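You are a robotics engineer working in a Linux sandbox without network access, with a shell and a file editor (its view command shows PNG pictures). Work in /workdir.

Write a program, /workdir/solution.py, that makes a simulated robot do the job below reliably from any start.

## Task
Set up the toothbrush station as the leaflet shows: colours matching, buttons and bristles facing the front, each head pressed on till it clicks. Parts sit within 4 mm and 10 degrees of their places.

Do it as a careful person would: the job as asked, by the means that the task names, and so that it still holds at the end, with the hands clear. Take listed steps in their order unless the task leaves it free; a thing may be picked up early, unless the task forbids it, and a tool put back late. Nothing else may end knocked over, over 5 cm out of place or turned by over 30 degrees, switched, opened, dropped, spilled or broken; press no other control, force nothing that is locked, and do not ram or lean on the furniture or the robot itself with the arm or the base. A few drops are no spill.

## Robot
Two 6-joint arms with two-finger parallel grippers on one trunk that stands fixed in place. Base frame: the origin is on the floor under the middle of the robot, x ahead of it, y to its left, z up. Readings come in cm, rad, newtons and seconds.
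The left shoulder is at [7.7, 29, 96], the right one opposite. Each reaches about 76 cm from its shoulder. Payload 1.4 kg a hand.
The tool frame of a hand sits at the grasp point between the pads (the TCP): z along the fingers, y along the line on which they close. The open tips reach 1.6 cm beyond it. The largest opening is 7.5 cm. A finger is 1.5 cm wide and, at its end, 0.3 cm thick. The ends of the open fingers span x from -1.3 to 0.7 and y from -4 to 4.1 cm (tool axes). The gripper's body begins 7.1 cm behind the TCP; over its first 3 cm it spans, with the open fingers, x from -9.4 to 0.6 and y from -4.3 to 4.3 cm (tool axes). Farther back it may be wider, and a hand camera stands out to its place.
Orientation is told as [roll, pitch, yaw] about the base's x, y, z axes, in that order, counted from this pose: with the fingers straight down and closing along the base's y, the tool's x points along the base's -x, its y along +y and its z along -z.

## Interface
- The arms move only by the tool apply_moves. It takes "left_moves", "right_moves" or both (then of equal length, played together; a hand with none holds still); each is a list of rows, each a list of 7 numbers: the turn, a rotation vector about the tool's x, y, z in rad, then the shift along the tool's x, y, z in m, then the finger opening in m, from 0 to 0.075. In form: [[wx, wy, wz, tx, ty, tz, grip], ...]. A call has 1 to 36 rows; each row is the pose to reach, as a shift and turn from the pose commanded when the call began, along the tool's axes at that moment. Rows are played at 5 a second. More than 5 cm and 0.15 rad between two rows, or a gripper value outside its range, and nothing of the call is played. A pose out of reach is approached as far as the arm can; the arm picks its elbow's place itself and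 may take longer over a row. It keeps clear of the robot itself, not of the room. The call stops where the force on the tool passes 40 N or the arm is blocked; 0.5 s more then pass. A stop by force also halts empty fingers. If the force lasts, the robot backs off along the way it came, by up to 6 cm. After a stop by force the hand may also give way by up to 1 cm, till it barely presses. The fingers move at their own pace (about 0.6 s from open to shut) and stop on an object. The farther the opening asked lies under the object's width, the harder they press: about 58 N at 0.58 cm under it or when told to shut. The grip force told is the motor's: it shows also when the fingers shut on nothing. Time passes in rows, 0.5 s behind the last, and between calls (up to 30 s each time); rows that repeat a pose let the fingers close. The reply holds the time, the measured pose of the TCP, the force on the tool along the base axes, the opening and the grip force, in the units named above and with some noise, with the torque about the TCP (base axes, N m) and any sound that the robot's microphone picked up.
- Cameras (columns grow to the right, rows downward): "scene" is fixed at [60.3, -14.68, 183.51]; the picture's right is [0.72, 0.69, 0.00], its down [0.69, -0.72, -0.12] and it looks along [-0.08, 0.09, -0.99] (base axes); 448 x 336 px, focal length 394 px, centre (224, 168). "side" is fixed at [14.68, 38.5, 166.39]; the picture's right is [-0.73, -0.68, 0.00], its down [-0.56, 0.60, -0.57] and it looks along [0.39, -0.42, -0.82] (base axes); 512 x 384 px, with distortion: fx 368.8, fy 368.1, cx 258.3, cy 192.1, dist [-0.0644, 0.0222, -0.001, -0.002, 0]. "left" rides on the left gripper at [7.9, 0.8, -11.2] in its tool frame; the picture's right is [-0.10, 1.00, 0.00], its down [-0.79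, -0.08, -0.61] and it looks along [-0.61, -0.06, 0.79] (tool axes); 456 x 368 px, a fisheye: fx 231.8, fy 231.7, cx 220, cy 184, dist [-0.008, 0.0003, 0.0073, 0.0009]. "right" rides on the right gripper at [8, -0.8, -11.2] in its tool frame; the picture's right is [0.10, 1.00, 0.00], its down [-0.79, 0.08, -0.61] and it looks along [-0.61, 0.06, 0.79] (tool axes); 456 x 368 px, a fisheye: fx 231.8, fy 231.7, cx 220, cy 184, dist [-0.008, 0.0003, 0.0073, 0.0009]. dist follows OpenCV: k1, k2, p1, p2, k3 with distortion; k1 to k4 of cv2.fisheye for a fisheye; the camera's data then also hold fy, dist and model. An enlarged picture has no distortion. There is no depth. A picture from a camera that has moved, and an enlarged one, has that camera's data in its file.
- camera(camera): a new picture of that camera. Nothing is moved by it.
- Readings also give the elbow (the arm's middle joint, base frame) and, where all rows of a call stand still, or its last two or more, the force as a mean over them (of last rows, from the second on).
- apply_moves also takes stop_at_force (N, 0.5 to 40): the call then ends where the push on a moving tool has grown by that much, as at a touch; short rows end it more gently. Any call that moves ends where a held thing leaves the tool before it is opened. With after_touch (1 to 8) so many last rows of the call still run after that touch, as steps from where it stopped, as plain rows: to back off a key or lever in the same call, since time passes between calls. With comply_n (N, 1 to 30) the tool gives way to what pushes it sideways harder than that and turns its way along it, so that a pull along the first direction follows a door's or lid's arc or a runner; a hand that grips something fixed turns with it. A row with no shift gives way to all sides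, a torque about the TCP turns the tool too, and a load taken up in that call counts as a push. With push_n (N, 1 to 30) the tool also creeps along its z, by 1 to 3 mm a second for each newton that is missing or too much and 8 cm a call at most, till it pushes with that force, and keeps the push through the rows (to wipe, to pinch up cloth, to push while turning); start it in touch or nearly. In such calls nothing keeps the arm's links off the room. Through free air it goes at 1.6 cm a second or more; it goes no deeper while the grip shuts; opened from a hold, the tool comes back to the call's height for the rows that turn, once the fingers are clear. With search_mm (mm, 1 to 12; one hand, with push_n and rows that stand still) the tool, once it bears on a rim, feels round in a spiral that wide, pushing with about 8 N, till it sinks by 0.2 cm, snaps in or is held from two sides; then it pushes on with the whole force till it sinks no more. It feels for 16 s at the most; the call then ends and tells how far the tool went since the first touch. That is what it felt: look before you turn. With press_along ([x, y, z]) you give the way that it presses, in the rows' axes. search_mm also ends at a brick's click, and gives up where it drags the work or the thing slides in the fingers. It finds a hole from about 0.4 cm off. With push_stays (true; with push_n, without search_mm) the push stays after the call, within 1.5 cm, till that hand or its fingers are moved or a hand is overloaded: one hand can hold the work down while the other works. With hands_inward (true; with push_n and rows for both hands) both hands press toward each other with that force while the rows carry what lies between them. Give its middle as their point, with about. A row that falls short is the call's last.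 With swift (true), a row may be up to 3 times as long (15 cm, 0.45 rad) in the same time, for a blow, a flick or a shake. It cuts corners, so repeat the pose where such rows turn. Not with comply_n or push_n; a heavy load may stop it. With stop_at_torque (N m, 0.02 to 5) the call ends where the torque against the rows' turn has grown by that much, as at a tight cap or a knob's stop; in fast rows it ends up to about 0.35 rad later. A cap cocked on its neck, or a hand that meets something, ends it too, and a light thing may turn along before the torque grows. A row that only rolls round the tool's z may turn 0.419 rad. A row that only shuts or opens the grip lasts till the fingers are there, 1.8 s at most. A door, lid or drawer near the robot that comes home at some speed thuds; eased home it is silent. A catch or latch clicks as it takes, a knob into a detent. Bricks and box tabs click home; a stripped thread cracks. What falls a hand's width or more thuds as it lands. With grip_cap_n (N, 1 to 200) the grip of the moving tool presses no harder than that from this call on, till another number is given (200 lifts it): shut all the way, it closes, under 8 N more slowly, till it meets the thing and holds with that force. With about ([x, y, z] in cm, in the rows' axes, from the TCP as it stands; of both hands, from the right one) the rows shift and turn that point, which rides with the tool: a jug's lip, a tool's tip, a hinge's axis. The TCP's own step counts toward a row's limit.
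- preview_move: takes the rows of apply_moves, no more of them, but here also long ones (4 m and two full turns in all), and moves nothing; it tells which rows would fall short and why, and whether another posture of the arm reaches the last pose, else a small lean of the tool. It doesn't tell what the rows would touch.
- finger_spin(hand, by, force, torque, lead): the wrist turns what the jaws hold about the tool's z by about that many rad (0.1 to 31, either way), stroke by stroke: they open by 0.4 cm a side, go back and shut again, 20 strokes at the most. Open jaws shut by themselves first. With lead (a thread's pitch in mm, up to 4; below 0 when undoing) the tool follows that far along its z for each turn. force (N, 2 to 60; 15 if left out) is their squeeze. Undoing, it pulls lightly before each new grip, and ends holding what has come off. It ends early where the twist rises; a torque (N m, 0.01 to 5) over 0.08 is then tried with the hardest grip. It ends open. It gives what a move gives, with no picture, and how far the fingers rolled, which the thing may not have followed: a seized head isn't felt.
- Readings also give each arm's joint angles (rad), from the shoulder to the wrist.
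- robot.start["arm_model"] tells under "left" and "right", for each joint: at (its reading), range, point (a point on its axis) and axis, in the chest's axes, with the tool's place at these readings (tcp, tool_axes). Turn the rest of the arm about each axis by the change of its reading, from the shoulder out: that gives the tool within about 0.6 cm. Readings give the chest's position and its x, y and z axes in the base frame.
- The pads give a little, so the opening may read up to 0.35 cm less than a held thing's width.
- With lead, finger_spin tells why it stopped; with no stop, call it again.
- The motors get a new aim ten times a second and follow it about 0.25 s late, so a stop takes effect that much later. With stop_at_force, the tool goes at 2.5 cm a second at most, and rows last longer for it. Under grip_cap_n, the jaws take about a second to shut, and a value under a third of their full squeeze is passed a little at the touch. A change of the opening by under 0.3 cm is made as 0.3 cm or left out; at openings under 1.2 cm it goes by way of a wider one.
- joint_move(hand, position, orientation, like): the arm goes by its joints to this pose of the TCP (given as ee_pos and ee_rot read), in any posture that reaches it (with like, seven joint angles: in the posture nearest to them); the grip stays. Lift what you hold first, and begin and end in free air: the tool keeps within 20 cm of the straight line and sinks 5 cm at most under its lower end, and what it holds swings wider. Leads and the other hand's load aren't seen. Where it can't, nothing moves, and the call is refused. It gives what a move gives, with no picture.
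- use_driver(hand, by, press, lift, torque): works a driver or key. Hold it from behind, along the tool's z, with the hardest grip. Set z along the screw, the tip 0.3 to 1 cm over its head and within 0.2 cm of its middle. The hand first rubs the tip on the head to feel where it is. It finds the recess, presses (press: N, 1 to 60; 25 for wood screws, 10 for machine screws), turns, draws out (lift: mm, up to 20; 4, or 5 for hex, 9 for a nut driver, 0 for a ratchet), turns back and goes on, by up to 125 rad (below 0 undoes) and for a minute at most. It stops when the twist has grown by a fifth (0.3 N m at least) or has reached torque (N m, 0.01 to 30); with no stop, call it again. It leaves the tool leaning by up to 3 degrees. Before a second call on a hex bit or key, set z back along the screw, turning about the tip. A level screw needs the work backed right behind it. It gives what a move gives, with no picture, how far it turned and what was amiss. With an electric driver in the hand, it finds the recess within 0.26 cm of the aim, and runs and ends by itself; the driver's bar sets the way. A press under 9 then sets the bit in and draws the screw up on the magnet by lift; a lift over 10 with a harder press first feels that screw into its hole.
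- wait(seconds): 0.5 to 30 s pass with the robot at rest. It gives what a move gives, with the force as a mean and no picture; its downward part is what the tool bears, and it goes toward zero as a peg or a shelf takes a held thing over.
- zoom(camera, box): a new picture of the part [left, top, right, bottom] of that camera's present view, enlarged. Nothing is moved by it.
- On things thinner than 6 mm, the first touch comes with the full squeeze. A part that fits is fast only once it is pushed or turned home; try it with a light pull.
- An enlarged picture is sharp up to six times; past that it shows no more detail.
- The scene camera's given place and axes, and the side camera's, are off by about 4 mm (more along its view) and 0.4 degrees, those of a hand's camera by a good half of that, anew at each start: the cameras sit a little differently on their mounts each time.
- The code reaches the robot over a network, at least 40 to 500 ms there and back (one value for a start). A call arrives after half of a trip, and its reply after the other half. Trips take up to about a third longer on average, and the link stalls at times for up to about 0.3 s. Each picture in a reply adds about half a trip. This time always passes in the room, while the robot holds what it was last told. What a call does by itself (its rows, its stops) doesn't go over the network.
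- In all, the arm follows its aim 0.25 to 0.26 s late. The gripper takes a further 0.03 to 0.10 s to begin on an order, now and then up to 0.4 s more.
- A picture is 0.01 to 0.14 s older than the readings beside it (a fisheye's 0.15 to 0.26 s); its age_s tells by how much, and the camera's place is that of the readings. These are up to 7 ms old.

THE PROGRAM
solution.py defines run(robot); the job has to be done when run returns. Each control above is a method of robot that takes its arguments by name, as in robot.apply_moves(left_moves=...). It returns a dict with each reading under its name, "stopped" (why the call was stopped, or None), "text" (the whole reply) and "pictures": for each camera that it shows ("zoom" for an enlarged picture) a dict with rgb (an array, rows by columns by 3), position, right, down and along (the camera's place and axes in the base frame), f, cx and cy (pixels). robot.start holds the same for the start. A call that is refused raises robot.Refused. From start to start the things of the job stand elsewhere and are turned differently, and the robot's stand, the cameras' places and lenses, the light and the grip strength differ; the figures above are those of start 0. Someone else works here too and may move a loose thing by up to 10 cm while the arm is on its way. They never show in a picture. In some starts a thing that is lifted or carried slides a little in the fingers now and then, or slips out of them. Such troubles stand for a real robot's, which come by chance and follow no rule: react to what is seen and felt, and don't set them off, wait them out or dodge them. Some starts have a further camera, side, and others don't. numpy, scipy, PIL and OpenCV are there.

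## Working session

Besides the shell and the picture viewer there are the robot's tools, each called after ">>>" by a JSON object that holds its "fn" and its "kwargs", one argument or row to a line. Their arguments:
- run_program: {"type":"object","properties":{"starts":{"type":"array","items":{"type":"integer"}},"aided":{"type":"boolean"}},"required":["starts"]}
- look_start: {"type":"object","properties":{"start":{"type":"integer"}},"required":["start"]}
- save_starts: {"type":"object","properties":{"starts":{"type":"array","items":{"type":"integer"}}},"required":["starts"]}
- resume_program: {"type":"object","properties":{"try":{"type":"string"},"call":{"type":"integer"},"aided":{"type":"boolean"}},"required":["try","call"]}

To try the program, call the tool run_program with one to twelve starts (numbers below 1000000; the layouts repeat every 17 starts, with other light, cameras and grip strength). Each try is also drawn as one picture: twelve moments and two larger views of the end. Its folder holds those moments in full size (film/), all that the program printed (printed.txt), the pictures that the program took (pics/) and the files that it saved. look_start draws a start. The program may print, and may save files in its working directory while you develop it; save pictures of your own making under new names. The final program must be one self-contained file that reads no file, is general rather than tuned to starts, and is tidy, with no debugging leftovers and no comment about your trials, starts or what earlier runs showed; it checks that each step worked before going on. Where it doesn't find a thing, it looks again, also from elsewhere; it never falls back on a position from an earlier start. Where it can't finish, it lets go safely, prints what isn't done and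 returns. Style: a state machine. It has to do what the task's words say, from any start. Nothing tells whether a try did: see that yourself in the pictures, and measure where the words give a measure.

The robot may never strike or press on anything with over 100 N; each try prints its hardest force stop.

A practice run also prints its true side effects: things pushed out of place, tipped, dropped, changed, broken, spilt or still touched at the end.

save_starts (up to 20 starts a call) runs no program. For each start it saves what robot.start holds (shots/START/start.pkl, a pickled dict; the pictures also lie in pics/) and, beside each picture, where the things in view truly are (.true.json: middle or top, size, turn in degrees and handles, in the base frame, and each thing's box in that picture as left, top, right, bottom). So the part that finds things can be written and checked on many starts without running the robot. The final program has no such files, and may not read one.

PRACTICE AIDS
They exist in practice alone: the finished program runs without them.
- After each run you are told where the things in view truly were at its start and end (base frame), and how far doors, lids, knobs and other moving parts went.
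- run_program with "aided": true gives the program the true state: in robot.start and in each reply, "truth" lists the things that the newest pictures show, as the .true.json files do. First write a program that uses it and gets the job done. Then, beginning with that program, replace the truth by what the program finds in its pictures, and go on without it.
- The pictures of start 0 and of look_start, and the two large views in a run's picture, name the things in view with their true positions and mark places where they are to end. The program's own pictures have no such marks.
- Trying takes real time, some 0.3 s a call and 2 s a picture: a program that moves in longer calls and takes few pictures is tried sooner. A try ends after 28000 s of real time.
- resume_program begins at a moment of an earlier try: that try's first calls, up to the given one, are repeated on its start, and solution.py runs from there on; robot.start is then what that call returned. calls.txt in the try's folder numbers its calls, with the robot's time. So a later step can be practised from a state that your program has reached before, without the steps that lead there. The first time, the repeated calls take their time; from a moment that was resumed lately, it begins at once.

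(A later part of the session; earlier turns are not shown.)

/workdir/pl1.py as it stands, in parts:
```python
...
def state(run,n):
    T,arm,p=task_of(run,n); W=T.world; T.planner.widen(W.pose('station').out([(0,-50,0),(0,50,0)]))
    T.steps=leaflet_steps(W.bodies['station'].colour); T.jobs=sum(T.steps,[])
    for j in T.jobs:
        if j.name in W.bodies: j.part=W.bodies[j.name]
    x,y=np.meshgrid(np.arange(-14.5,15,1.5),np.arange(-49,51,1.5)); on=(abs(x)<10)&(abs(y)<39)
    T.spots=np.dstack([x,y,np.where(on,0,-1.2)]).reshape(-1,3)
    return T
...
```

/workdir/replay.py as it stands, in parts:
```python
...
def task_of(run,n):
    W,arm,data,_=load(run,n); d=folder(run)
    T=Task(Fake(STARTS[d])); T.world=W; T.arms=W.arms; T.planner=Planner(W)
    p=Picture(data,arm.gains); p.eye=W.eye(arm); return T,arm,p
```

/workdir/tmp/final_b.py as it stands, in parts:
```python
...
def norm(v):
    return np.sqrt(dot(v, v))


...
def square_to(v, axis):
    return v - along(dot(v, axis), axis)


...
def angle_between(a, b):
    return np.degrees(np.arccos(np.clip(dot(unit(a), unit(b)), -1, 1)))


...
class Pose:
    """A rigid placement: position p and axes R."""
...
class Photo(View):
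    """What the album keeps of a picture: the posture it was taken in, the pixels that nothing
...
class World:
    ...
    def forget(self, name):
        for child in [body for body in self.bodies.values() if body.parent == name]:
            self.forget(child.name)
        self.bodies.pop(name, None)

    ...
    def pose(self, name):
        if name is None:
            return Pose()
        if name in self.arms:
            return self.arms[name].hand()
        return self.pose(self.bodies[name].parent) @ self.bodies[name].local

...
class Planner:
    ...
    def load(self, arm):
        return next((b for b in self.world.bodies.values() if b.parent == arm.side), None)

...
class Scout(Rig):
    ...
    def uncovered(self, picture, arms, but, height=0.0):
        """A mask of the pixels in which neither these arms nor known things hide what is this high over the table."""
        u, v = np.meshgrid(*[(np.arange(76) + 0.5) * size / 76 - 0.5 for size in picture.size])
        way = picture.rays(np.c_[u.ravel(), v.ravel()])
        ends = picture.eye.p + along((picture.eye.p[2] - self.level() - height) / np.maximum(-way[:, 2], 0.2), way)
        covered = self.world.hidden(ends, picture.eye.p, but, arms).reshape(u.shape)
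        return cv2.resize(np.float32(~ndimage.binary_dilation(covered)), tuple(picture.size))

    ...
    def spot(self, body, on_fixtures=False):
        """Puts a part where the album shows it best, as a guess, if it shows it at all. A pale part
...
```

```bash
cd /workdir; for s in 8 0 5 10; do echo "-- $s"; grep -E "EVENT|MOVE|!!!!|INJECTED" runs/043_start$s/log.txt | grep -v INJ | cut -c1-200 | sed 's/array//g; s/np.True_/T/;s/np.False_/F/'; done
```

```text
-- 8
   EVENT 1 head-t [-3.2 -5.9  3.7] tilt 0 ('sure', True, 'err', ([ 0.16, -0.44, -0.17]), 'axis', ([-0.03,  0.02,  1.  ]))
   MOVE 1 head-t True
   EVENT 2 head-t [-2.7 -5.2  0.4] tilt 96 ('sure', True, 'err', ([-0.08, -0.18,  0.3 ]), 'axis', ([-0.93, -0.36, -0.11]))
   MOVE 2 head-t True
   EVENT 3 head-t [ -0.6 -10.4   0. ] tilt 69 ('sure', True, 'err', ([-0.1 , -0.12, -0.04]), 'axis', ([-0.93,  0.09,  0.36]))
   MOVE 3 head-t False
   EVENT 4 head-y [ 2.4 -9.4  0.2] tilt 67 ('sure', True, 'err', ([ 0.08, -0.18, -0.16]), 'axis', ([ 0.8 , -0.41,  0.43]))
   MOVE 4 head-y False
!!!! SETBACK the head for the teal handle is not where it was
!!!! SETBACK the fingers did not shut on the head for the teal handle
   EVENT 5 head-p [ 2.2 -5.8  3.7] tilt 5 ('sure', True, 'err', ([0.14, 0.11, 0.09]), 'axis', ([ 0.08, -0.05,  1.  ]))
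   MOVE 5 head-p True
   EVENT 6 head-p [  2.5 -11.9   0.4] tilt 74 ('sure', True, 'err', ([-0.06,  0.05,  0.23]), 'axis', ([ 0.96, -0.09,  0.27]))
   MOVE 6 head-p False
!!!! SETBACK the fingers did not shut on the head for the teal handle
!!!! SETBACK the fingers did not shut on the head for the teal handle
   EVENT 7 head-t [  1.6 -11.7  -0.1] tilt 67 None
-- 0
!!!! SETBACK stopped in row 7 (left hand): the held thing left the tool; the commanded pose is now the measured one
   EVENT 1 head-t [ -0.5 -10.3  -0.2] tilt 70 ('sure', True, 'err', ([ 0.09, -0.15,  0.12]), 'axis', ([-0.82, -0.47,  0.33]))
   MOVE 1 head-t False
   EVENT 2 head-y [ 0.1 -8.8  0.7] tilt 96 ('sure', True, 'err', ([-0.07, -0.16, -0.11]), 'axis', ([ 0.88, -0.46, -0.09]))
   MOVE 2 head-y True
   EVENT 3 head-y [-0.6 -8.8  0.6] tilt 89 ('sure', True, 'err', ([ 0.01, -0.15,  0.21]), 'axis', ([ 0.98, -0.17,  0.02]))
   MOVE 3 head-y True
   EVENT 4 head-y [-2.2 -2.5  0.5] tilt 94 ('sure', True, 'err', ([-0.11, -0.25,  0.16]), 'axis', ([ 0.75, -0.65, -0.05]))
   MOVE 4 head-y True
   EVENT 5 head-y [ 0.6 -9.4  0.7] tilt 91 ('sure', True, 'err', ([-0.16, -0.23,  0.08]), 'axis', ([ 0.8, -0.6, -0. ]))
   MOVE 5 head-y True
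   EVENT 6 head-y [ 1.5 -8.6  0.1] tilt 68 ('sure', True, 'err', ([-0.05,  0.15, -0.04]), 'axis', ([0.83, 0.42, 0.37]))
   MOVE 6 head-y False
   EVENT 7 head-p [ -5.9 -10.8  -0.3] tilt 121 ('sure', True, 'err', ([-0.12, -0.04,  0.23]), 'axis', ([-0.86, -0.07, -0.51]))
   MOVE 7 head-p True
   EVENT 8 head-p [ 5.5 -3.9 -0.5] tilt 54 ('sure', True, 'err', ([0.09, 0.08, 0.17]), 'axis', ([-0.82,  0.06,  0.57]))
   MOVE 8 head-p True
   EVENT 9 head-p [-12.    6.8  -2.8] tilt 82 ('sure', True, 'err', ([-0.02, -0.11, -0.35]), 'axis', ([0.99, 0.  , 0.15]))
   MOVE 9 head-p True
   EVENT 10 head-p [-1.6 -4.2  0.8] tilt 93 ('sure', True, 'err', ([-0.01, -0.03, -0.04]), 'axis', ([ 1.  , -0.03, -0.02]))
   MOVE 10 head-p True
   EVENT 11 head-p [ 1.4 -4.7  0.8] tilt 94 ('sure', True, 'err', ([ 0.04, -0.1 , -0.08]), 'axis', ([ 0.84,  0.54, -0.08]))
   MOVE 11 head-p True
-- 5
   EVENT 1 head-t [-1.4 -9.9  1.7] tilt 0 ('sure', True, 'err', ([ 0.13, -0.12,  0.09]), 'axis', ([-0.  ,  0.03,  1.  ]))
   MOVE 1 head-t True
   EVENT 2 head-t [ 2.3 -2.8  0.9] tilt 95 ('sure', True, 'err', ([-0.  , -0.08, -0.14]), 'axis', ([ 0.26,  0.97, -0.05]))
   MOVE 2 head-t True
   EVENT 3 head-t [  2.1 -10.3   0.8] tilt 93 ('sure', True, 'err', ([-0.03, -0.04, -0.18]), 'axis', ([ 0.78,  0.62, -0.04]))
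   MOVE 3 head-t True
   EVENT 4 head-t [ -0.4 -10.4   0.2] tilt 117 ('sure', True, 'err', ([-0.14, -0.07, -0.17]), 'axis', ([ 0.89, -0.05, -0.46]))
   MOVE 4 head-t True
   EVENT 5 head-t [-2.7 -7.9  0.8] tilt 93 ('sure', True, 'err', ([-0.01, -0.09, -0.09]), 'axis', ([ 0.93,  0.37, -0.03]))
   MOVE 5 head-t True
   EVENT 6 head-t [  0.5 -11.3   0.1] tilt 69 ('sure', True, 'err', ([-0.04, -0.15, -0.11]), 'axis', ([ 0.39, -0.85,  0.35]))
   MOVE 6 head-t False
   EVENT 7 head-y [ 0.4 -6.5  0.7] tilt 86 ('sure', True, 'err', ([ 0.05, -0.03,  0.25]), 'axis', ([-0.99,  0.13,  0.06]))
   MOVE 7 head-y True
   EVENT 8 head-y [ 2.6 -9.5  0.6] tilt 108 ('sure', True, 'err', ([ 0.07,  0.04, -0.02]), 'axis', ([-0.82,  0.48, -0.32]))
   MOVE 8 head-y True
   EVENT 9 head-y [-0.3 -7.6  0.4] tilt 86 ('sure', True, 'err', ([ 0.06, -0.11,  0.25]), 'axis', ([0.33, 0.94, 0.05]))
   MOVE 9 head-y True
   EVENT 10 head-y [ 7.4 -6.  -2.3] tilt 91 ('sure', True, 'err', ([-0.14, -0.36,  0.18]), 'axis', ([-0.35,  0.94, -0.04]))
   MOVE 10 head-y True
   EVENT 11 head-y [  4.  -10.2   0.5] tilt 89 ('sure', True, 'err', ([0.09, 0.  , 0.29]), 'axis', ([-0.85,  0.53,  0.05]))
   MOVE 11 head-y True
-- 10
   EVENT 1 head-t [-9.8  8.6 -2.7] tilt 99 ('sure', True, 'err', ([-0.18, -0.19,  0.42]), 'axis', ([-0.77, -0.62, -0.14]))
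   MOVE 1 head-t True
   EVENT 2 head-t [  0.8 -11.6   0.1] tilt 118 ('sure', True, 'err', ([-0.15, -0.14,  0.02]), 'axis', ([-0.66,  0.58, -0.48]))
   MOVE 2 head-t True
   EVENT 3 head-t [ -2.2 -12.6   0.7] tilt 91 ('sure', True, 'err', ([-0.16, -0.04,  0.18]), 'axis', ([-0.5 ,  0.87, -0.01]))
   MOVE 3 head-t True
   EVENT 4 head-t [ 0.1 -7.6  0.7] tilt 91 ('sure', True, 'err', ([-0.15, -0.3 ,  0.16]), 'axis', ([-0.92,  0.39, -0.08]))
   MOVE 4 head-t True
   EVENT 5 head-t [-0.5 -8.6 -0.1] tilt 68 ('sure', True, 'err', ([-0.02, -0.19,  0.2 ]), 'axis', ([-0.91,  0.2 ,  0.37]))
   MOVE 5 head-t True
   EVENT 6 head-t [-2.5 -5.6  0.4] tilt 95 ('sure', True, 'err', ([-0.15, -0.16,  0.23]), 'axis', ([-0.9 ,  0.42, -0.09]))
   MOVE 6 head-t True
   EVENT 7 head-t [-0.6 -9.8  0.7] tilt 91 ('sure', True, 'err', ([-0.25, -0.06,  0.14]), 'axis', ([ 0.25, -0.97, -0.02]))
   MOVE 7 head-t True
   EVENT 8 head-t [ -1.4 -16.   -2.2] tilt 94 ('sure', True, 'err', ([ 0.01, -0.02, -0.12]), 'axis', ([ 0.98,  0.16, -0.06]))
   MOVE 8 head-t True
   EVENT 9 head-t [-5.7 -6.  -0.5] tilt 57 ('sure', True, 'err', ([-0.11, -0.26,  0.14]), 'axis', ([ 0.82, -0.17,  0.54]))
   MOVE 9 head-t True
   EVENT 10 head-t [ 0.7 -8.8 -0.1] tilt 70 ('sure', True, 'err', ([ 0.23, -0.08,  0.  ]), 'axis', ([0.56, 0.76, 0.34]))
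   MOVE 10 head-t False
   EVENT 11 head-p [  1.9 -11.6   0.6] tilt 89 ('sure', True, 'err', ([0.04, 0.15, 0.06]), 'axis', ([ 0.99, -0.15,  0.03]))
   MOVE 11 head-p True
```

```bash
cd /workdir && cp tmp/final_b.py solution.py && cat > ev.py <<'EOF'
# the recorded drops of xcream runs
from raw import *
import time,os
def events(runs=(43,)):
    out=[]
    for r in runs:
        for d in sorted(glob.glob('runs/%03d_start*'%r)):
            if not os.path.exists(d+'/events.pkl'): continue
            for e in pickle.load(open(d+'/events.pkl','rb')):
                if e.get('sure'):
                    for k,a in enumerate(e['albums']): out.append(dict(e,run='%d:%s'%(r,d.split('start')[1]),pics=a,id='%s/%d%s'%(d.split('start')[1],e['n'],'R'*k)))
    return out
def rebuild(e):
    T=state(e['run'],e['pics'][-1]); T.planner.sides=list(e['sides'])
    for n in e['pics']:
        S,a,p=task_of(e['run'],n); ph=Photo(p,a,S.uncovered(p,S.arms.values(),list(S.world.bodies))); ph.arm=T.arms[a.side]; T.album.append(ph)
        if os.environ.get('KEEP'): ph.picture=p
    job=[j for j in T.jobs if j.name==e['name']][0]; T.world.forget(job.name)
    return T,job,T.world.pose('station')@Pose(e['p'],e['R'])
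def error(b,pose,true):
    a=angle_between(pose.axis,true.axis); d=pose.out(b.middle)-true.out(b.middle)
    return norm(square_to(d,true.axis)),abs(d@true.axis),min(a,180-a),a>90
EOF
cat > ol0.py <<'EOF'
from ev import *
from multiprocessing import Pool
def one(e):
    T,job,true=rebuild(e); s=''
    for fx in (False,True):
        T.world.forget(job.name); T.spot(job.part,fx)
        s+=' | %.1f %.1f %3.0f %d'%error(job.part,T.world.pose(job.name),true) if job.name in T.world.bodies else ' | none'
    return '%-7s %s t%3d'%(e['id'],e['at'],e['tilt'])+s
with Pool(2) as p:
    for s in p.imap(one,events()): print(s,flush=True)
EOF
time python3 ol0.py
```

```text
0/1     [ -0.5 -10.3  -0.2] t 70 | none | 17.8 7.4  71 0
0/1R    [ -0.5 -10.3  -0.2] t 70 | 64.7 27.7  31 1 | 15.3 11.7  62 0
0/2     [ 0.1 -8.8  0.7] t 96 | 26.0 9.2  66 1 | 11.1 6.0  55 1
0/3     [-0.6 -8.8  0.6] t 89 | 20.0 15.8  83 1 | 11.6 0.4  70 0
0/4     [-2.2 -2.5  0.5] t 94 | none | 28.3 1.9  67 0
0/5     [ 0.6 -9.4  0.7] t 91 | 11.0 16.9  49 0 | 31.4 30.9  59 1
0/6     [ 1.5 -8.6  0.1] t 68 | 3.1 4.3  71 1 | 10.4 4.9  68 0
0/7     [ -5.9 -10.8  -0.3] t121 | 1.0 3.7  34 1 | 8.7 8.5  81 1
0/7R    [ -5.9 -10.8  -0.3] t121 | 0.3 0.4  23 0 | 15.3 10.7  59 1
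0/8     [ 5.5 -3.9 -0.5] t 54 | 0.1 1.9  16 0 | 12.1 2.3  11 0
0/9     [-12.    6.8  -2.8] t 82 | 0.2 0.2   9 0 | 0.3 0.2   9 0
0/10    [-1.6 -4.2  0.8] t 93 | none | 13.4 0.4  89 1
0/11    [ 1.4 -4.7  0.8] t 94 | 10.3 18.6  56 1 | 6.8 3.0  36 0
10/1    [-9.8  8.6 -2.7] t 99 | 0.2 0.4   8 0 | 0.2 0.5   8 0
10/1R   [-9.8  8.6 -2.7] t 99 | 0.1 0.3   1 0 | 0.1 0.4  10 0
10/2    [  0.8 -11.6   0.1] t118 | 1.6 3.7  71 0 | 13.8 7.2  61 1
10/3    [ -2.2 -12.6   0.7] t 91 | 2.0 3.8  80 0 | 12.7 16.2  83 0
10/4    [ 0.1 -7.6  0.7] t 91 | 15.3 31.0  69 0 | 9.7 2.3  45 0
10/5    [-0.5 -8.6 -0.1] t 68 | 20.9 14.7  82 0 | 11.5 2.2  26 1
10/6    [-2.5 -5.6  0.4] t 95 | none | 9.2 0.4  46 0
10/7    [-0.6 -9.8  0.7] t 91 | none | 5.2 16.6  86 0
10/7R   [-0.6 -9.8  0.7] t 91 | 11.4 68.3  75 0 | 7.6 11.7  89 1
10/8    [ -1.4 -16.   -2.2] t 94 | 0.1 0.5   3 0 | 23.8 4.9  50 1
10/9    [-5.7 -6.  -0.5] t 57 | 0.9 4.1  33 0 | 19.7 0.6  35 0
10/10   [ 0.7 -8.8 -0.1] t 70 | none | 11.6 14.0  71 1
10/11   [  1.9 -11.6   0.6] t 89 | 1.7 5.3  42 1 | 13.5 2.0  53 1
5/1     [-1.4 -9.9  1.7] t  0 | 53.8 2.0  88 0 | 13.3 2.9   2 0
5/1R    [-1.4 -9.9  1.7] t  0 | 69.5 3.3  90 1 | 19.1 2.9   2 0
5/2     [ 2.3 -2.8  0.9] t 95 | 47.4 10.2   4 1 | 3.6 4.8  66 1
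5/3     [  2.1 -10.3   0.8] t 93 | 45.5 19.7  56 1 | 7.5 7.6  53 1
5/4     [ -0.4 -10.4   0.2] t117 | 13.1 18.3  89 0 | 6.8 3.1  82 0
5/5     [-2.7 -7.9  0.8] t 93 | 34.7 37.4  69 0 | 10.7 5.7  89 1
5/6     [  0.5 -11.3   0.1] t 69 | 21.1 46.5  58 1 | 9.0 10.6  76 0
5/7     [ 0.4 -6.5  0.7] t 86 | 12.1 45.9  90 0 | 2.6 3.2  84 1
5/7R    [ 0.4 -6.5  0.7] t 86 | 64.0 17.3   5 1 | 17.9 0.2  70 1
5/8     [ 2.6 -9.5  0.6] t108 | 2.5 4.5  60 0 | 11.3 7.5  71 1
5/9     [-0.3 -7.6  0.4] t 86 | 28.6 44.2  73 0 | 3.1 10.4  87 0
5/10    [ 7.4 -6.  -2.3] t 91 | 0.3 2.5  71 0 | 0.3 0.4   2 1
5/11    [  4.  -10.2   0.5] t 89 | 2.5 2.6  88 1 | 0.3 0.2   3 1
8/1     [-3.2 -5.9  3.7] t  0 | 43.8 3.6  88 0 | 22.9 1.5   2 0
8/1R    [-3.2 -5.9  3.7] t  0 | 56.3 8.7  88 0 | 18.5 2.9  67 0
8/2     [-2.7 -5.2  0.4] t 96 | none | 11.7 11.4  38 1
8/3     [ -0.6 -10.4   0. ] t 69 | 25.5 20.9  81 1 | 20.0 2.1  37 0
8/4     [ 2.4 -9.4  0.2] t 67 | 5.3 1.5  75 1 | 23.6 1.5  64 0
8/5     [ 2.2 -5.8  3.7] t  5 | 7.0 2.0  55 1 | 8.4 3.2  64 0
8/6     [  2.5 -11.9   0.4] t 74 | 2.7 3.7  80 1 | 14.1 3.0  66 1
real	2m28.242s
user	4m50.801s
sys	0m1.468s
```

```bash
cd /workdir; ls; cmp solution.py tmp/final_b.py && echo same; wc -l src/*
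```

```text
a1.py
a1b.py
a2.py
a3.py
a4.py
a5.py
a6.py
a7.py
a8.py
al.py
bi.py
bt.py
bt2.py
bt3.py
bu.py
bu2.py
build.py
c1.py
c2.py
c3.py
cov.py
cr.py
cr1.py
cr2.py
dev.py
ds.py
dstat.py
dstat2.py
e.py
e_cal.py
e_zoom.py
ed.py
el.py
endv.py
ev.py
f1.py
fl.py
fq.py
g1.py
g2.py
g3.py
g4.py
h1.py
h2.py
h3.py
h4.py
h5.py
hy.py
hy2.py
hy3.py
hy4.py
hy5.py
k1.py
k2.py
k3.py
kin.py
ld.py
lg.sh
lib.py
log.txt
mem.py
mkexp.py
mkres.py
mont.py
offline.py
ol0.py
pics
pl1.py
pl10.py
pl2.py
pl3.py
pl4.py
pl5.py
pl6.py
pl7.py
pl8.py
pl9.py
r1.py
raw.py
rect.py
replay.py
runs
seq.py
shots
slid.py
slides.py
sm.py
sn.py
solution.py
src
start0
sv.py
sv2.py
sv3.py
t1.py
t2.py
t3.py
t4.py
tmp
tt.py
v0.py
x1.py
x2.py
x3.py
x4.py
x5.py
xcream.py
xdrop.py
xlib.py
xres.py
xspin.py
yw.py
yw2.py
yw3.py
z1.py
same
   190 src/p1_math.py
   308 src/p2_shapes.py
   176 src/p3_picture.py
   221 src/p4_arm.py
   391 src/p5_world.py
   346 src/p6_plan.py
   213 src/p7_rig.py
   294 src/p8_scout.py
   155 src/p9_skills.py
   410 src/pa_task.py
  2704 total
```

```bash
cd /workdir; cat src/p2_shapes.py; cat src/p3_picture.py
```

```text
# -------------------------------------------------------------------- shapes

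class Edges:
    """Points on edges: place, tangent, outward direction and the colour inside."""

    def __init__(self, place, tangent, outward, colour):
        self.place = np.reshape(place, (-1, 3))
        self.tangent = np.broadcast_to(tangent, self.place.shape)
        self.outward = np.broadcast_to(outward, self.place.shape)
        self.colour = np.broadcast_to(np.asarray(colour, "U8"), len(self.place))

    def __getitem__(self, keep):
        return Edges(self.place[keep], self.tangent[keep], self.outward[keep], self.colour[keep])

    def __len__(self):
        return len(self.place)

    def placed(self, pose):
        return Edges(pose.out(self.place), self.tangent @ pose.R.T, self.outward @ pose.R.T,
                     self.colour)

    @staticmethod
    def join(parts):
        parts = list(parts) or [Edges(np.zeros((0, 3)), EX, EY, "")]
        return Edges(*(np.concatenate([getattr(e, key) for e in parts])
                       for key in ("place", "tangent", "outward", "colour")))


def spaced(length, step, least=1):
    n = max(least, int(round(length / step)))
    return (np.arange(n) + 0.5) / n


def straight_edge(a, b, outward, colour, step):
    a, b = np.array(a, float), np.array(b, float)
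    return Edges(a + spaced(norm(b - a), step)[:, None] * (b - a), unit(b - a), outward, colour)


def round_about(radius, step):
    a = 2 * np.pi * spaced(2 * np.pi * radius, step, 10)
    return np.c_[np.cos(a), np.sin(a), 0 * a], np.c_[-np.sin(a), np.cos(a), 0 * a]


def from_above(points, eye):
    return unit(eye - points)[:, 2] > 0.13


class Lathe:
    """A body of revolution about its z axis. Rows are (z, radius, colour up to the next row).
    plain(points, eye) tells where its outline can be relied on."""

    def __init__(self, rows, pose=None, solid=True, plain=None):
        self.z, self.r = np.array([row[:2] for row in rows], float).T
        self.colours = [row[2] for row in rows[:-1]]
        self.pose, self.solid, self.plain = pose or Pose(), solid, plain
        self.normals = unit(np.c_[np.diff(self.z), -np.diff(self.r)])
        self.centre = self.pose.out((self.z[0] + self.z[-1]) / 2 * EZ)
        self.size = np.hypot(np.ptp(self.z) / 2, self.r.max())
        self.corners = self.pose.out(np.transpose(combinations(
            *[(-self.r.max(), self.r.max())] * 2, self.z[[0, -1]])))

    def radius_at(self, z):
        return np.interp(z, self.z + 1e-6 * np.arange(len(self.z)), self.r, left=0, right=0)

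    def edges(self, eye, step):
        eye = self.pose.into(eye)
        found = Edges.join(self.flanks(eye, step) + self.rims(eye, step))
        return (found[self.plain(found.place, eye)] if self.plain else found).placed(self.pose)

    def flanks(self, eye, step):
        found = []
        for i, colour in enumerate(self.colours):
            across, up = self.normals[i]
            if colour is None or self.z[i + 1] - self.z[i] < 0.25:
                continue
            cos = (self.r[i] - up / across * (eye[2] - self.z[i])) / max(norm(eye[:2]), 1e-6)
            for side in (-1, 1) if abs(cos) < 0.98 else ():
                a = np.arctan2(eye[1], eye[0]) + side * np.arccos(cos)
                e = np.array([np.cos(a), np.sin(a), 0])
                ends = [self.r[k] * e + self.z[k] * EZ for k in (i, i + 1)]
                found.append(straight_edge(*ends, across * e + up * EZ, colour, step))
        return found

    def rims(self, eye, step):
        found = []
        for i in range(1, len(self.z) - 1):
            e, tangent = round_about(self.r[i], step)
            place = self.r[i] * e + self.z[i] * EZ
            (a0, u0), (a1, u1) = self.normals[i - 1], self.normals[i]
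            below, above = a0 * e + u0 * EZ, a1 * e + u1 * EZ
            sees = [((eye - place) * n).sum(1) > 0 for n in (below, above)]
            if a0 * u1 - u0 * a1 > 0:
                for k, colour in enumerate(self.colours[i - 1:i + 1]):
                    if colour:
                        found.append(Edges(place, tangent, below + above, colour)
                                     [sees[k] & ~sees[1 - k]])
        return found

    def hides(self, points, eye, margin):
        """Which points have this body between them and the eye."""
        start = self.pose.into(points)
        way = unit(self.pose.into(eye) - start)
        flat = np.maximum((way[:, :2] ** 2).sum(1), 1e-9)
        nearest = -(start[:, :2] * way[:, :2]).sum(1) / flat
        miss = norm(start[:, :2] + nearest[:, None] * way[:, :2])
        half = np.sqrt(np.maximum((self.r.max() + margin) ** 2 - miss ** 2, 0) / flat)
        rise = np.where(abs(way[:, 2]) < 1e-6, 1e-6, way[:, 2])
        ends = np.sort((self.z[[0, -1]] - start[:, 2:]) / rise[:, None], axis=1)
        first = np.maximum(np.maximum(nearest - half, ends[:, 0]), 0.05)
        last = np.minimum(np.minimum(nearest + half, ends[:, 1]), norm(eye - points))
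        t = first[:, None] + (last - first)[:, None] * np.linspace(0.02, 0.98, 9)
        at = start[:, None] + t[..., None] * way[:, None]
        return (last > first) & (norm(at[..., :2]) < self.radius_at(at[..., 2]) + margin).any(1)

    def skin(self):
        z = np.linspace(self.z[0] + 0.01, self.z[-1] - 0.01, int(np.ptp(self.z) / 1.5) + 2)
        around = round_about(0, 1)[0]
        return self.pose.out(along(self.radius_at(z)[:, None], around) + along(z[:, None], EZ)).reshape(-1, 3)

    def probes(self, colour):
        """Points within its stretches of this colour, and points just outside it."""
        around = round_about(0, 1)[0][::2]
        inner, outer = [], [(self.z[0] - 0.7) * EZ, (self.z[-1] + 0.7) * EZ] * 2
        for low, high, own in zip(self.z, self.z[1:], self.colours):
            for z in low + spaced(high - low, 1.2) * (high - low) if own == colour and high - low > 0.4 else ():
                around = around @ yawed(36)
                inner += list(0.7 * self.radius_at(z) * around + z * EZ)
                outer += list((self.radius_at(z) + 0.8) * around + z * EZ)
        return self.pose.out(inner), self.pose.out(outer)

    def distance(self, points):
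        at = self.pose.into(points)
        z = np.clip(at[..., 2], self.z[0], self.z[-1])
        inner = np.clip(z, self.z[0] + 0.15, self.z[-1] - 0.15)
        radial = norm(at[..., :2]) - self.radius_at(inner)
        beyond = np.maximum(self.z[0] - at[..., 2], at[..., 2] - self.z[-1])
        return (np.hypot(np.maximum(radial, 0), np.maximum(beyond, 0))
                + np.minimum(np.maximum(radial, beyond), 0))


class Block:
    """A box between two corners. It shows its top's edges, or else its outline."""

    def __init__(self, low, high, colour=None, outline=False):
        self.low, self.high = np.array(low, float), np.array(high, float)
        self.colour, self.outline, self.solid = colour, outline, True
        self.centre, self.size = (self.low + self.high) / 2, norm(self.high - self.low) / 2
        self.corners = np.transpose(combinations(*zip(low, high)))

    def edges(self, eye, step):
        found = []
        for axis in (0, 1) if self.colour else ():
            for side, corner in ((-1, self.low), (1, self.high)):
                a, b = self.low.copy(), self.high.copy()
                a[axis] = b[axis] = corner[axis]
                faces_eye = side * (eye[axis] - corner[axis]) > 0
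                a[2] = b[2] = self.low[2] if self.outline and faces_eye else self.high[2]
                found.append(straight_edge(a, b, side * np.eye(3)[axis], self.colour,
                                           step * (3 if self.outline else 1.5)))
        found = Edges.join(found)
        return found[from_above(found.place, eye)]

    def skin(self):
        return self.corners

    def hides(self, points, eye, margin):
        way = eye - points
        way = np.where(abs(way) < 1e-9, 1e-9, way)
        margin = min(margin, -0.05)
        a, b = (self.low - margin - points) / way, (self.high + margin - points) / way
        first, last = np.minimum(a, b).max(1), np.maximum(a, b).min(1)
        return np.minimum(last, 1) > np.maximum(first, 0)

    def distance(self, points):
        d = np.maximum(self.low - points, points - self.high)
        return norm(np.maximum(d, 0)) + np.minimum(d.max(-1), 0)


class Print:
    """Edges on a surface, given by make(eye, step), which are seen from the side that it faces."""

    solid = False

    def __init__(self, make, facing):
        self.make, self.facing = make, facing

    def edges(self, eye, step):
        found = self.make(eye, step)
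        return found[unit(eye - found.place) @ self.facing > 0.35]


def disc_edge(pose, radius, colour, step, inward=False):
    e, tangent = round_about(radius, step)
    return Edges(radius * e, tangent, -e if inward else e, colour).placed(pose)


# The kit's dimensions. A part's origin is the middle of its foot, its z axis points up when
# it stands in its place, and its button or its bristles face its -x. The station's origin is
# the middle of its top, and its front faces its -x.
COLOURS = ("teal", "pink", "yellow")
SOCKETS = [np.array([0.6, y, 0.0]) for y in (10.4, 5.2, 0.0)]
WELLS = {"timer": np.array([0.6, -4.6, 0.0]), "beaker": np.array([0.6, -10.05, 0.0])}
WELL_DEPTH = 2.0
STATION_HEIGHT, BOARD_HEIGHT, BOARD_HALF = 3.0, 1.2, (10, 39)
SHOULDER, COLLAR_TOP, SHAFT_TIP = 13.5, 14.3, 16.3
SEAT_HEIGHT = {"ring": SHOULDER, "head": COLLAR_TOP}
LENGTH = {"handle": SHAFT_TIP, "ring": 0.8, "head": 7.34, "timer": 8.6, "beaker": 8.8}
WIDTH = {"handle": 2.6, "ring": 2.09, "head": 1.44, "timer": 2.2, "beaker": 5.6}
FACED = ("handle", "head")
FRONT = swing(EZ, -EX)
BRUSH = Pose([0, 0, 6.68], FRONT)


def handle_shape(c):
    def panel(eye, step):
        ends = [straight_edge([-1.29, -0.65, z], [-1.29, 0.65, z], inward, c, step)
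                for z, inward in ((4.22, EZ), (10.04, -EZ))]
        sides = [straight_edge([x, y, 4.22], [x, y, 10.04], -np.sign(y) * EY, c, step)
                 for y in (-0.65, 0.65) for x in [-1.13 if y * (eye[1] - y) > 0 else -1.32]
                 if np.sign(y) * eye[1] > 0.5 * eye[0]]
        button = disc_edge(Pose([-1.34, 0, 8.82], FRONT), 0.46, "white", step / 2, inward=True)
        return Edges.join(ends + sides + [button])

    def off_panel(points, _):
        return (points[:, 0] > -0.8) | (abs(points[:, 2] - 7.13) > 3.1)
    return [Lathe([(0, 0, c), (0, 1.17, c), (0.13, 1.3, c), (10.6, 1.3, c), (13.4, 1.06, c),
                   (SHOULDER, 0.96, c), (SHOULDER, 0.6, "pale"), (14.2, 0.6, "pale"),
                   (COLLAR_TOP, 0.5, "pale"), (COLLAR_TOP, 0.195, "any"), (SHAFT_TIP, 0.195, "any"),
                   (SHAFT_TIP, 0, None)], plain=off_panel),
            Print(panel, -EX), Block([-1.45, -0.3, 8.4], [-1.2, 0.3, 9.3])]


def ring_shape(c):
    return [Lathe([(0, 0, c), (0, 0.92, c), (0.12, 1.045, c), (0.68, 1.045, c), (0.8, 0.92, c), (0.8, 0, None)])]


def head_shape(c):
    def tuft(_, step):
        return disc_edge(BRUSH @ Pose(1.1 * EZ), 0.4, "tuft", step / 2)
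    return [Lathe([(0, 0, c), (0, 0.67, c), (0.05, 0.72, c), (2.2, 0.72, c), (5.0, 0.345, c),
                   (6.3, 0.345, None), (6.3, 0, None)]),
            Lathe([(-0.32, 0, c), (-0.32, 0.51, c), (-0.17, 0.66, c), (0.27, 0.66, None), (0.27, 0.6, c),
                   (1.13, 0.6, None), (1.13, 0, None)], BRUSH),
            Print(tuft, -EX)]


def marks_of(kind, colour):
    """Points on a part's surface, with its normals, whose look tells which way the part faces."""
    if kind == "handle":
        angle, z = combinations(np.r_[-15, 0, 15, 45:316:18], np.arange(4.7, 8.2, 0.8))
        outward = -yawed(angle)[..., 0]
        return Edges(1.31 * outward + along(z, EZ), EZ, outward, np.where(angle < 30, "pale", colour))
    if kind == "head":
        around = round_about(0.6, 0.25)[0]
        sides = [Edges(r * around + z * EZ, EZ, around, look) for z, r, look in (
            (0, 0.67, "smooth"), (0.5, 0.61, "rough"), (0.7, 0.61, "rough"), (0.9, 0.61, "rough"))]
        ends = [Edges(r * around[::k] + z * EZ, EX, np.sign(z) * EZ, look)
                for z, look in ((-0.33, "smooth"), (1.14, "rough")) for r, k in ((0.12, 5), (0.35, 2))]
        return Edges.join(sides + ends).placed(BRUSH)
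    return Edges.join([])


def timer_shape(c):
    return [Lathe([(0, 0, "any"), (0, 0.98, c), (0.12, 1.1, c), (1.08, 1.1, c), (1.2, 1.0, None), (7.4, 1.0, c),
                   (7.52, 1.1, c), (8.48, 1.1, c), (8.6, 0.98, "any"), (8.6, 0, None)])]


def beaker_shape(c):
    def mouth(_, step):
        return disc_edge(Pose([0, 0, 8.76]), 2.56, "any", step, inward=True)
    return [Lathe([(0, 0, c), (0, 2.5, c), (0.1, 2.6, c), (8.72, 2.8, c), (8.8, 2.72, c), (8.8, 0, None)]),
            Print(mouth, EZ)]


def station_shape(colours):
    liners = [Lathe([(0, 0, c), (0, 1.8, c), (0.1, 1.8, c), (0.1, 0, None)], Pose(at), False, from_above)
              for at, c in zip(SOCKETS, colours)]
    return [Block([-4.4, -14, -STATION_HEIGHT], [4.4, 14, 0], "white")] + liners


def board_shape():
    cradles = [Block([x - 0.42, y - 1.72, 0], [x + 0.42, y + 1.72, 1.6])
               for x in (-6.2, 0.25) for y in (21.2, 27.4, 33.6)]
    pegs = [Lathe([(0, 0, None), (0, r, None), (height, r, None), (height, 0, None)], Pose([x, y, 0]))
            for x in (-6, 0, 6) for y, r, height in ((-18.5, 0.8, 0.9), (-25, 0.22, 1.8))]
    return [Block([-10, -39, -BOARD_HEIGHT], [10, 39, 0], "board", outline=True)] + cradles + pegs


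def leaflet_shape():
    """The leaflet leans back. Its origin is the middle of its lower edge, and it faces its z."""
    return [Block([0, -21.5, -8], [29.7, 21.5, 0.3])]


def fingers_shape(opening):
    """The outline of the fingers' ends as the hand's own camera sees them, in the tool's axes."""
    corners = np.array([(0.6, 0.68, -1), (0.52, 0.28, 1.6), (0.52, 0, 1.6), (-0.65, 0, 1.6), (-2.67, 0, -1)])
    corners, outward = corners + opening / 2 * EY, (EY, EZ, -EY, -EY)

    def outline(_, step):
        return Edges.join(straight_edge(a * mirror, b * mirror, out * mirror, "dark", step)
                          for a, b, out in zip(corners, corners[1:], outward) for mirror in ((1, 1, 1), (1, -1, 1)))
    return [Print(outline, -EZ)]


PART_SHAPES = {"handle": handle_shape, "ring": ring_shape, "head": head_shape,
               "timer": timer_shape, "beaker": beaker_shape}
LEAFLET_LEAN = turn(np.radians(-63) * EY)

# ------------------------------------------------------------------ pictures

# hue (degrees), its leeway, and the saturation from which the colour counts at all and fully
HUES = {"teal": (177, 18, 0.17, 0.34), "pink": (343, 16, 0.14, 0.27), "yellow": (47, 10, 0.26, 0.42),
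        "purple": (272, 20, 0.20, 0.35), "blue": (208, 13, 0.14, 0.25),
        "tuft": (205, 20, 0.12, 0.30), "wood": (33, 8, 0.18, 0.32)}


def white_balance(rgb):
    """The gains that turn the brightest pale parts of a picture grey."""
    pixels = cv2.blur(np.float32(rgb), (5, 5)).reshape(-1, 3)
    pixels = pixels[(pixels.min(1) > 0.7 * pixels.max(1)) & (pixels.max(1) < 250)]
    if len(pixels) < 500:
        return np.ones(3)
    white = pixels[np.argsort(-pixels.min(1))[:max(len(pixels) // 25, 200)]].mean(0)
    return white.mean() / white


def camera_pose(data):
    axes = np.array([data["right"], data["down"], data["along"]]).T
    return Pose(data["position"], Rotation.from_matrix(axes).as_matrix())


class View:
    """The geometry of an undistorted picture."""

    def __init__(self, f, centre, size, eye):
        self.f, self.centre, self.size, self.eye = f, centre, size, eye

    def project(self, points):
        at = self.eye.into(points)
        return self.f * at[..., :2] / np.maximum(at[..., 2:], 0.5) + self.centre

    def quick_pixels(self, points):
        """As project, for a large float32 array of rows by columns by 3."""
        at = cv2.transform(points, np.c_[self.eye.R.T, -self.eye.p @ self.eye.R])
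        return at[..., :2] * (np.float32(self.f) / np.maximum(at[..., 2:], np.float32(0.5))) + np.float32(self.centre)

    def rays(self, pixels):
        flat = (np.asarray(pixels, float) - self.centre) / self.f
        return unit(np.concatenate([flat, np.ones_like(flat[..., :1])], -1) @ self.eye.R.T)

    def on_level(self, pixels, z):
        way = self.rays(pixels)
        return self.eye.p + way * (z - self.eye.p[2]) / np.minimum(way[..., 2:], -1e-3)

    def shows(self, points, border=4):
        at = self.project(points)
        return ((at > border) & (at < self.size - 1 - border)).all(-1) & (
            self.eye.into(points)[..., 2] > 1)

    @staticmethod
    def sample(image, pixels):
        at = np.float32(pixels)
        return cv2.remap(image, at[..., 0], at[..., 1], cv2.INTER_LINEAR,
                         borderMode=cv2.BORDER_REPLICATE)

    def across(self, edges):
        """For each edge point: its pixel, the unit step outward across the edge in the picture,
        and how many pixels it moves that way for a cm along each axis."""
        at = self.project(edges.place)
        along = unit(self.project(edges.place + 0.01 * edges.tangent) - at)
        normal = np.c_[-along[:, 1], along[:, 0]]
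        rate = np.stack([((self.project(edges.place + 0.01 * e) - at) * normal).sum(1) / 0.01
                         for e in np.eye(3)], 1)
        side = np.where((rate * edges.outward).sum(1) < 0, -1, 1)[:, None]
        return at, normal * side, rate * side


class Picture(View):
    """An undistorted picture, with a map of how well each pixel matches each colour."""

    def __init__(self, data, gains=1.0):
        super().__init__(data["f"], np.array([data["cx"], data["cy"]]) - 0.5,
                         np.array(data["rgb"].shape[1::-1]), camera_pose(data))
        self.rgb = cv2.GaussianBlur(np.float32(data["rgb"] / 255 * gains), (0, 0), 0.7)
        self.light = cv2.GaussianBlur(np.float32(data["rgb"] / 255 * gains) ** 2.2, (0, 0), 0.7)
        self.hue, self.saturation, self.value = cv2.split(cv2.cvtColor(self.rgb, cv2.COLOR_RGB2HSV))
        self.maps = {}
        self.grain = np.median(norm(self.rgb[::4, 1:] - self.rgb[::4, :-1]))

    def edge_distances(self):
        """For each of eight directions: how far each pixel is from an edge that faces that way."""
        smooth = cv2.GaussianBlur(self.rgb, (0, 0), 1.0)
        slopes = np.stack([cv2.Sobel(smooth, cv2.CV_32F, k, 1 - k) for k in (1, 0)], -1)
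        dx, dy = np.take_along_axis(slopes, dot(slopes, slopes).argmax(2)[..., None, None], 2)[:, :, 0].T
        least = 1000 * max(0.025, 6 * self.grain)
        edges = cv2.Canny(np.int16(1000 * dx.T), np.int16(1000 * dy.T), least, 1.6 * least, L2gradient=True)
        facing = np.degrees(2 * np.arctan2(dy.T, dx.T))
        return np.stack([cv2.distanceTransform(np.uint8((edges == 0) | (abs(wrapped(facing - 45 * k)) > 42)),
                                               cv2.DIST_L2, 3) for k in range(8)])

    def edge_distance(self, pixels, normals):
        facing = np.round(heading(normals) / 22.5).astype(int) % 8
        x, y = np.moveaxis(np.int32(np.clip(pixels + 0.5, 0, self.size - 1)), -1, 0)
        return self.edge_distances[facing, y, x]

    def match(self, colour):
        if colour not in self.maps:
            if colour in HUES:
                hue, leeway, low, high = HUES[colour]
                found = (ramp(abs(wrapped(self.hue - hue)), 1.6 * leeway, leeway)
                         * ramp(self.saturation, low, high) * ramp(self.value, 0.05, 0.12))
                if colour in ("yellow", "wood"):
                    yellowish = ramp(self.hue + 22 * self.saturation, 47, 52)
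                    found *= yellowish if colour == "yellow" else 1 - yellowish
            elif colour == "board":
                found = 1 - self.match("wood")
            elif colour == "dark":
                found = ramp(-np.log10(self.value + 0.01), 0.1, 1.1)
            elif colour == "white":
                found = ramp(self.saturation, 0.3, 0.18) * ramp(self.value, 0.2, 1.0) * 1.6
            elif colour == "pale":
                found = 0.8 * ramp(self.saturation * ramp(self.value, 0.1, 0.25), 0.36, 0.18)
            elif colour == "rough":
                shade = np.log(self.rgb.mean(2) + 0.05)
                ripple = cv2.GaussianBlur(abs(shade - cv2.GaussianBlur(shade, (0, 0), 1.5)), (0, 0), 2.0)
                found = ramp(cv2.morphologyEx(ripple, cv2.MORPH_OPEN, np.ones((9, 9))), 0.018, 0.04)
            elif colour == "smooth":
                found = 1 - self.match("rough")
            elif colour == "cream":
                warmth = (self.rgb[..., 0] - self.rgb[..., 1]) / (self.value + 0.02)
                found = ramp(self.saturation, 0.26, 0.16) * ramp(warmth, -0.05, -0.02) * ramp(self.value, 0.15, 0.25)
            else:
                found = np.ones_like(self.value)
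            self.maps[colour] = np.float32(found)
        return self.maps[colour]

    def find_edges(self, edges, reach):
        """For each edge point: how far outward (px) the edge truly lies, how sharp it is and how
        well its colours fit (both 0 to 1), whether it is too dark or too like its
        background to show, and its rate."""
        at, normal, rate = self.across(edges)
        steps = np.arange(-reach - 5, reach + 3.01, 0.5)
        line = at[:, None] + steps[:, None] * normal[:, None]
        aside = normal[:, None, ::-1] * (1, -1)
        light = sum(self.sample(self.light, line[:, 4:] + k * aside) for k in (-1.2, 0, 1.2)) / 3
        rgb = light ** (1 / 2.2)
        match = np.zeros(line.shape[:2])
        for colour in set(edges.colour):
            match[edges.colour == colour] = self.sample(self.match(colour), line[edges.colour == colour])
        contrast = norm(rgb[:, 7:-5] - rgb[:, 5:-7])
        inside, outside = np.maximum(match[:, 6:-10], 0.7 * match[:, :-16]), match[:, 14:-2]
        glossy = edges.colour == "blue"
        if glossy.any():
            deep = self.sample(self.match("blue"), (at - along(0.9 * norm(rate), normal))[glossy, None])
            inside[glossy] = np.maximum(inside[glossy], 0.7 * deep)
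        fits = ramp(inside - outside, 0, 0.4)
        plain = np.isin(edges.colour, ("pale", "any"))
        fits[plain] = np.maximum(fits[plain], 0.6 * ramp(inside[plain], 0, 0.2))
        steps = steps[10:-6]
        peak = np.zeros(contrast.shape, bool)
        peak[:, 1:-1] = (contrast[:, 1:-1] >= contrast[:, :-2]) & (contrast[:, 1:-1] > contrast[:, 2:])
        score = np.sqrt(contrast) * (0.15 + fits) * peak * (1 - 0.4 * (steps / reach) ** 2)
        i, j = np.arange(len(at)), np.clip(score.argmax(1), 1, len(steps) - 2)
        near = light[i[:, None], j[:, None] + np.arange(2, 11)]
        share = (near * (rgb[i, j + 9] - rgb[i, j + 3])[:, None]).sum(2)
        slope = np.maximum(np.diff(share, axis=1), 1e-9) ** 2
        offset = steps[j] + slope @ np.arange(-1.75, 1.8, 0.5) / slope.sum(1)
        sharp = ramp(contrast[i, j] / max(self.grain, 0.003), 1.5, 4.5) * peak[i, j]
        blended = (match[:, np.abs(np.arange(match.shape[1]) - 2 * reach - 10) <= 5].min(1) > 0.6) & ~plain
        blended |= rgb.max((1, 2)) < 0.17
        return offset, sharp, ramp(fits[i, j], 0.05, 0.35), blended, rate


class Photo(View):
    """What the album keeps of a picture: the posture it was taken in, the pixels that nothing
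    covered, and where it shows the colours of the table and the parts."""

    def __init__(self, picture, arm, uncovered):
        super().__init__(picture.f, picture.centre, picture.size, picture.eye)
        self.arm, self.q, self.uncovered = arm, arm.q, np.float16(uncovered)
        self.maps = {colour: np.uint8(255 * picture.match(colour))
                     for colour in COLOURS + ("cream", "purple", "blue", "wood")}
```

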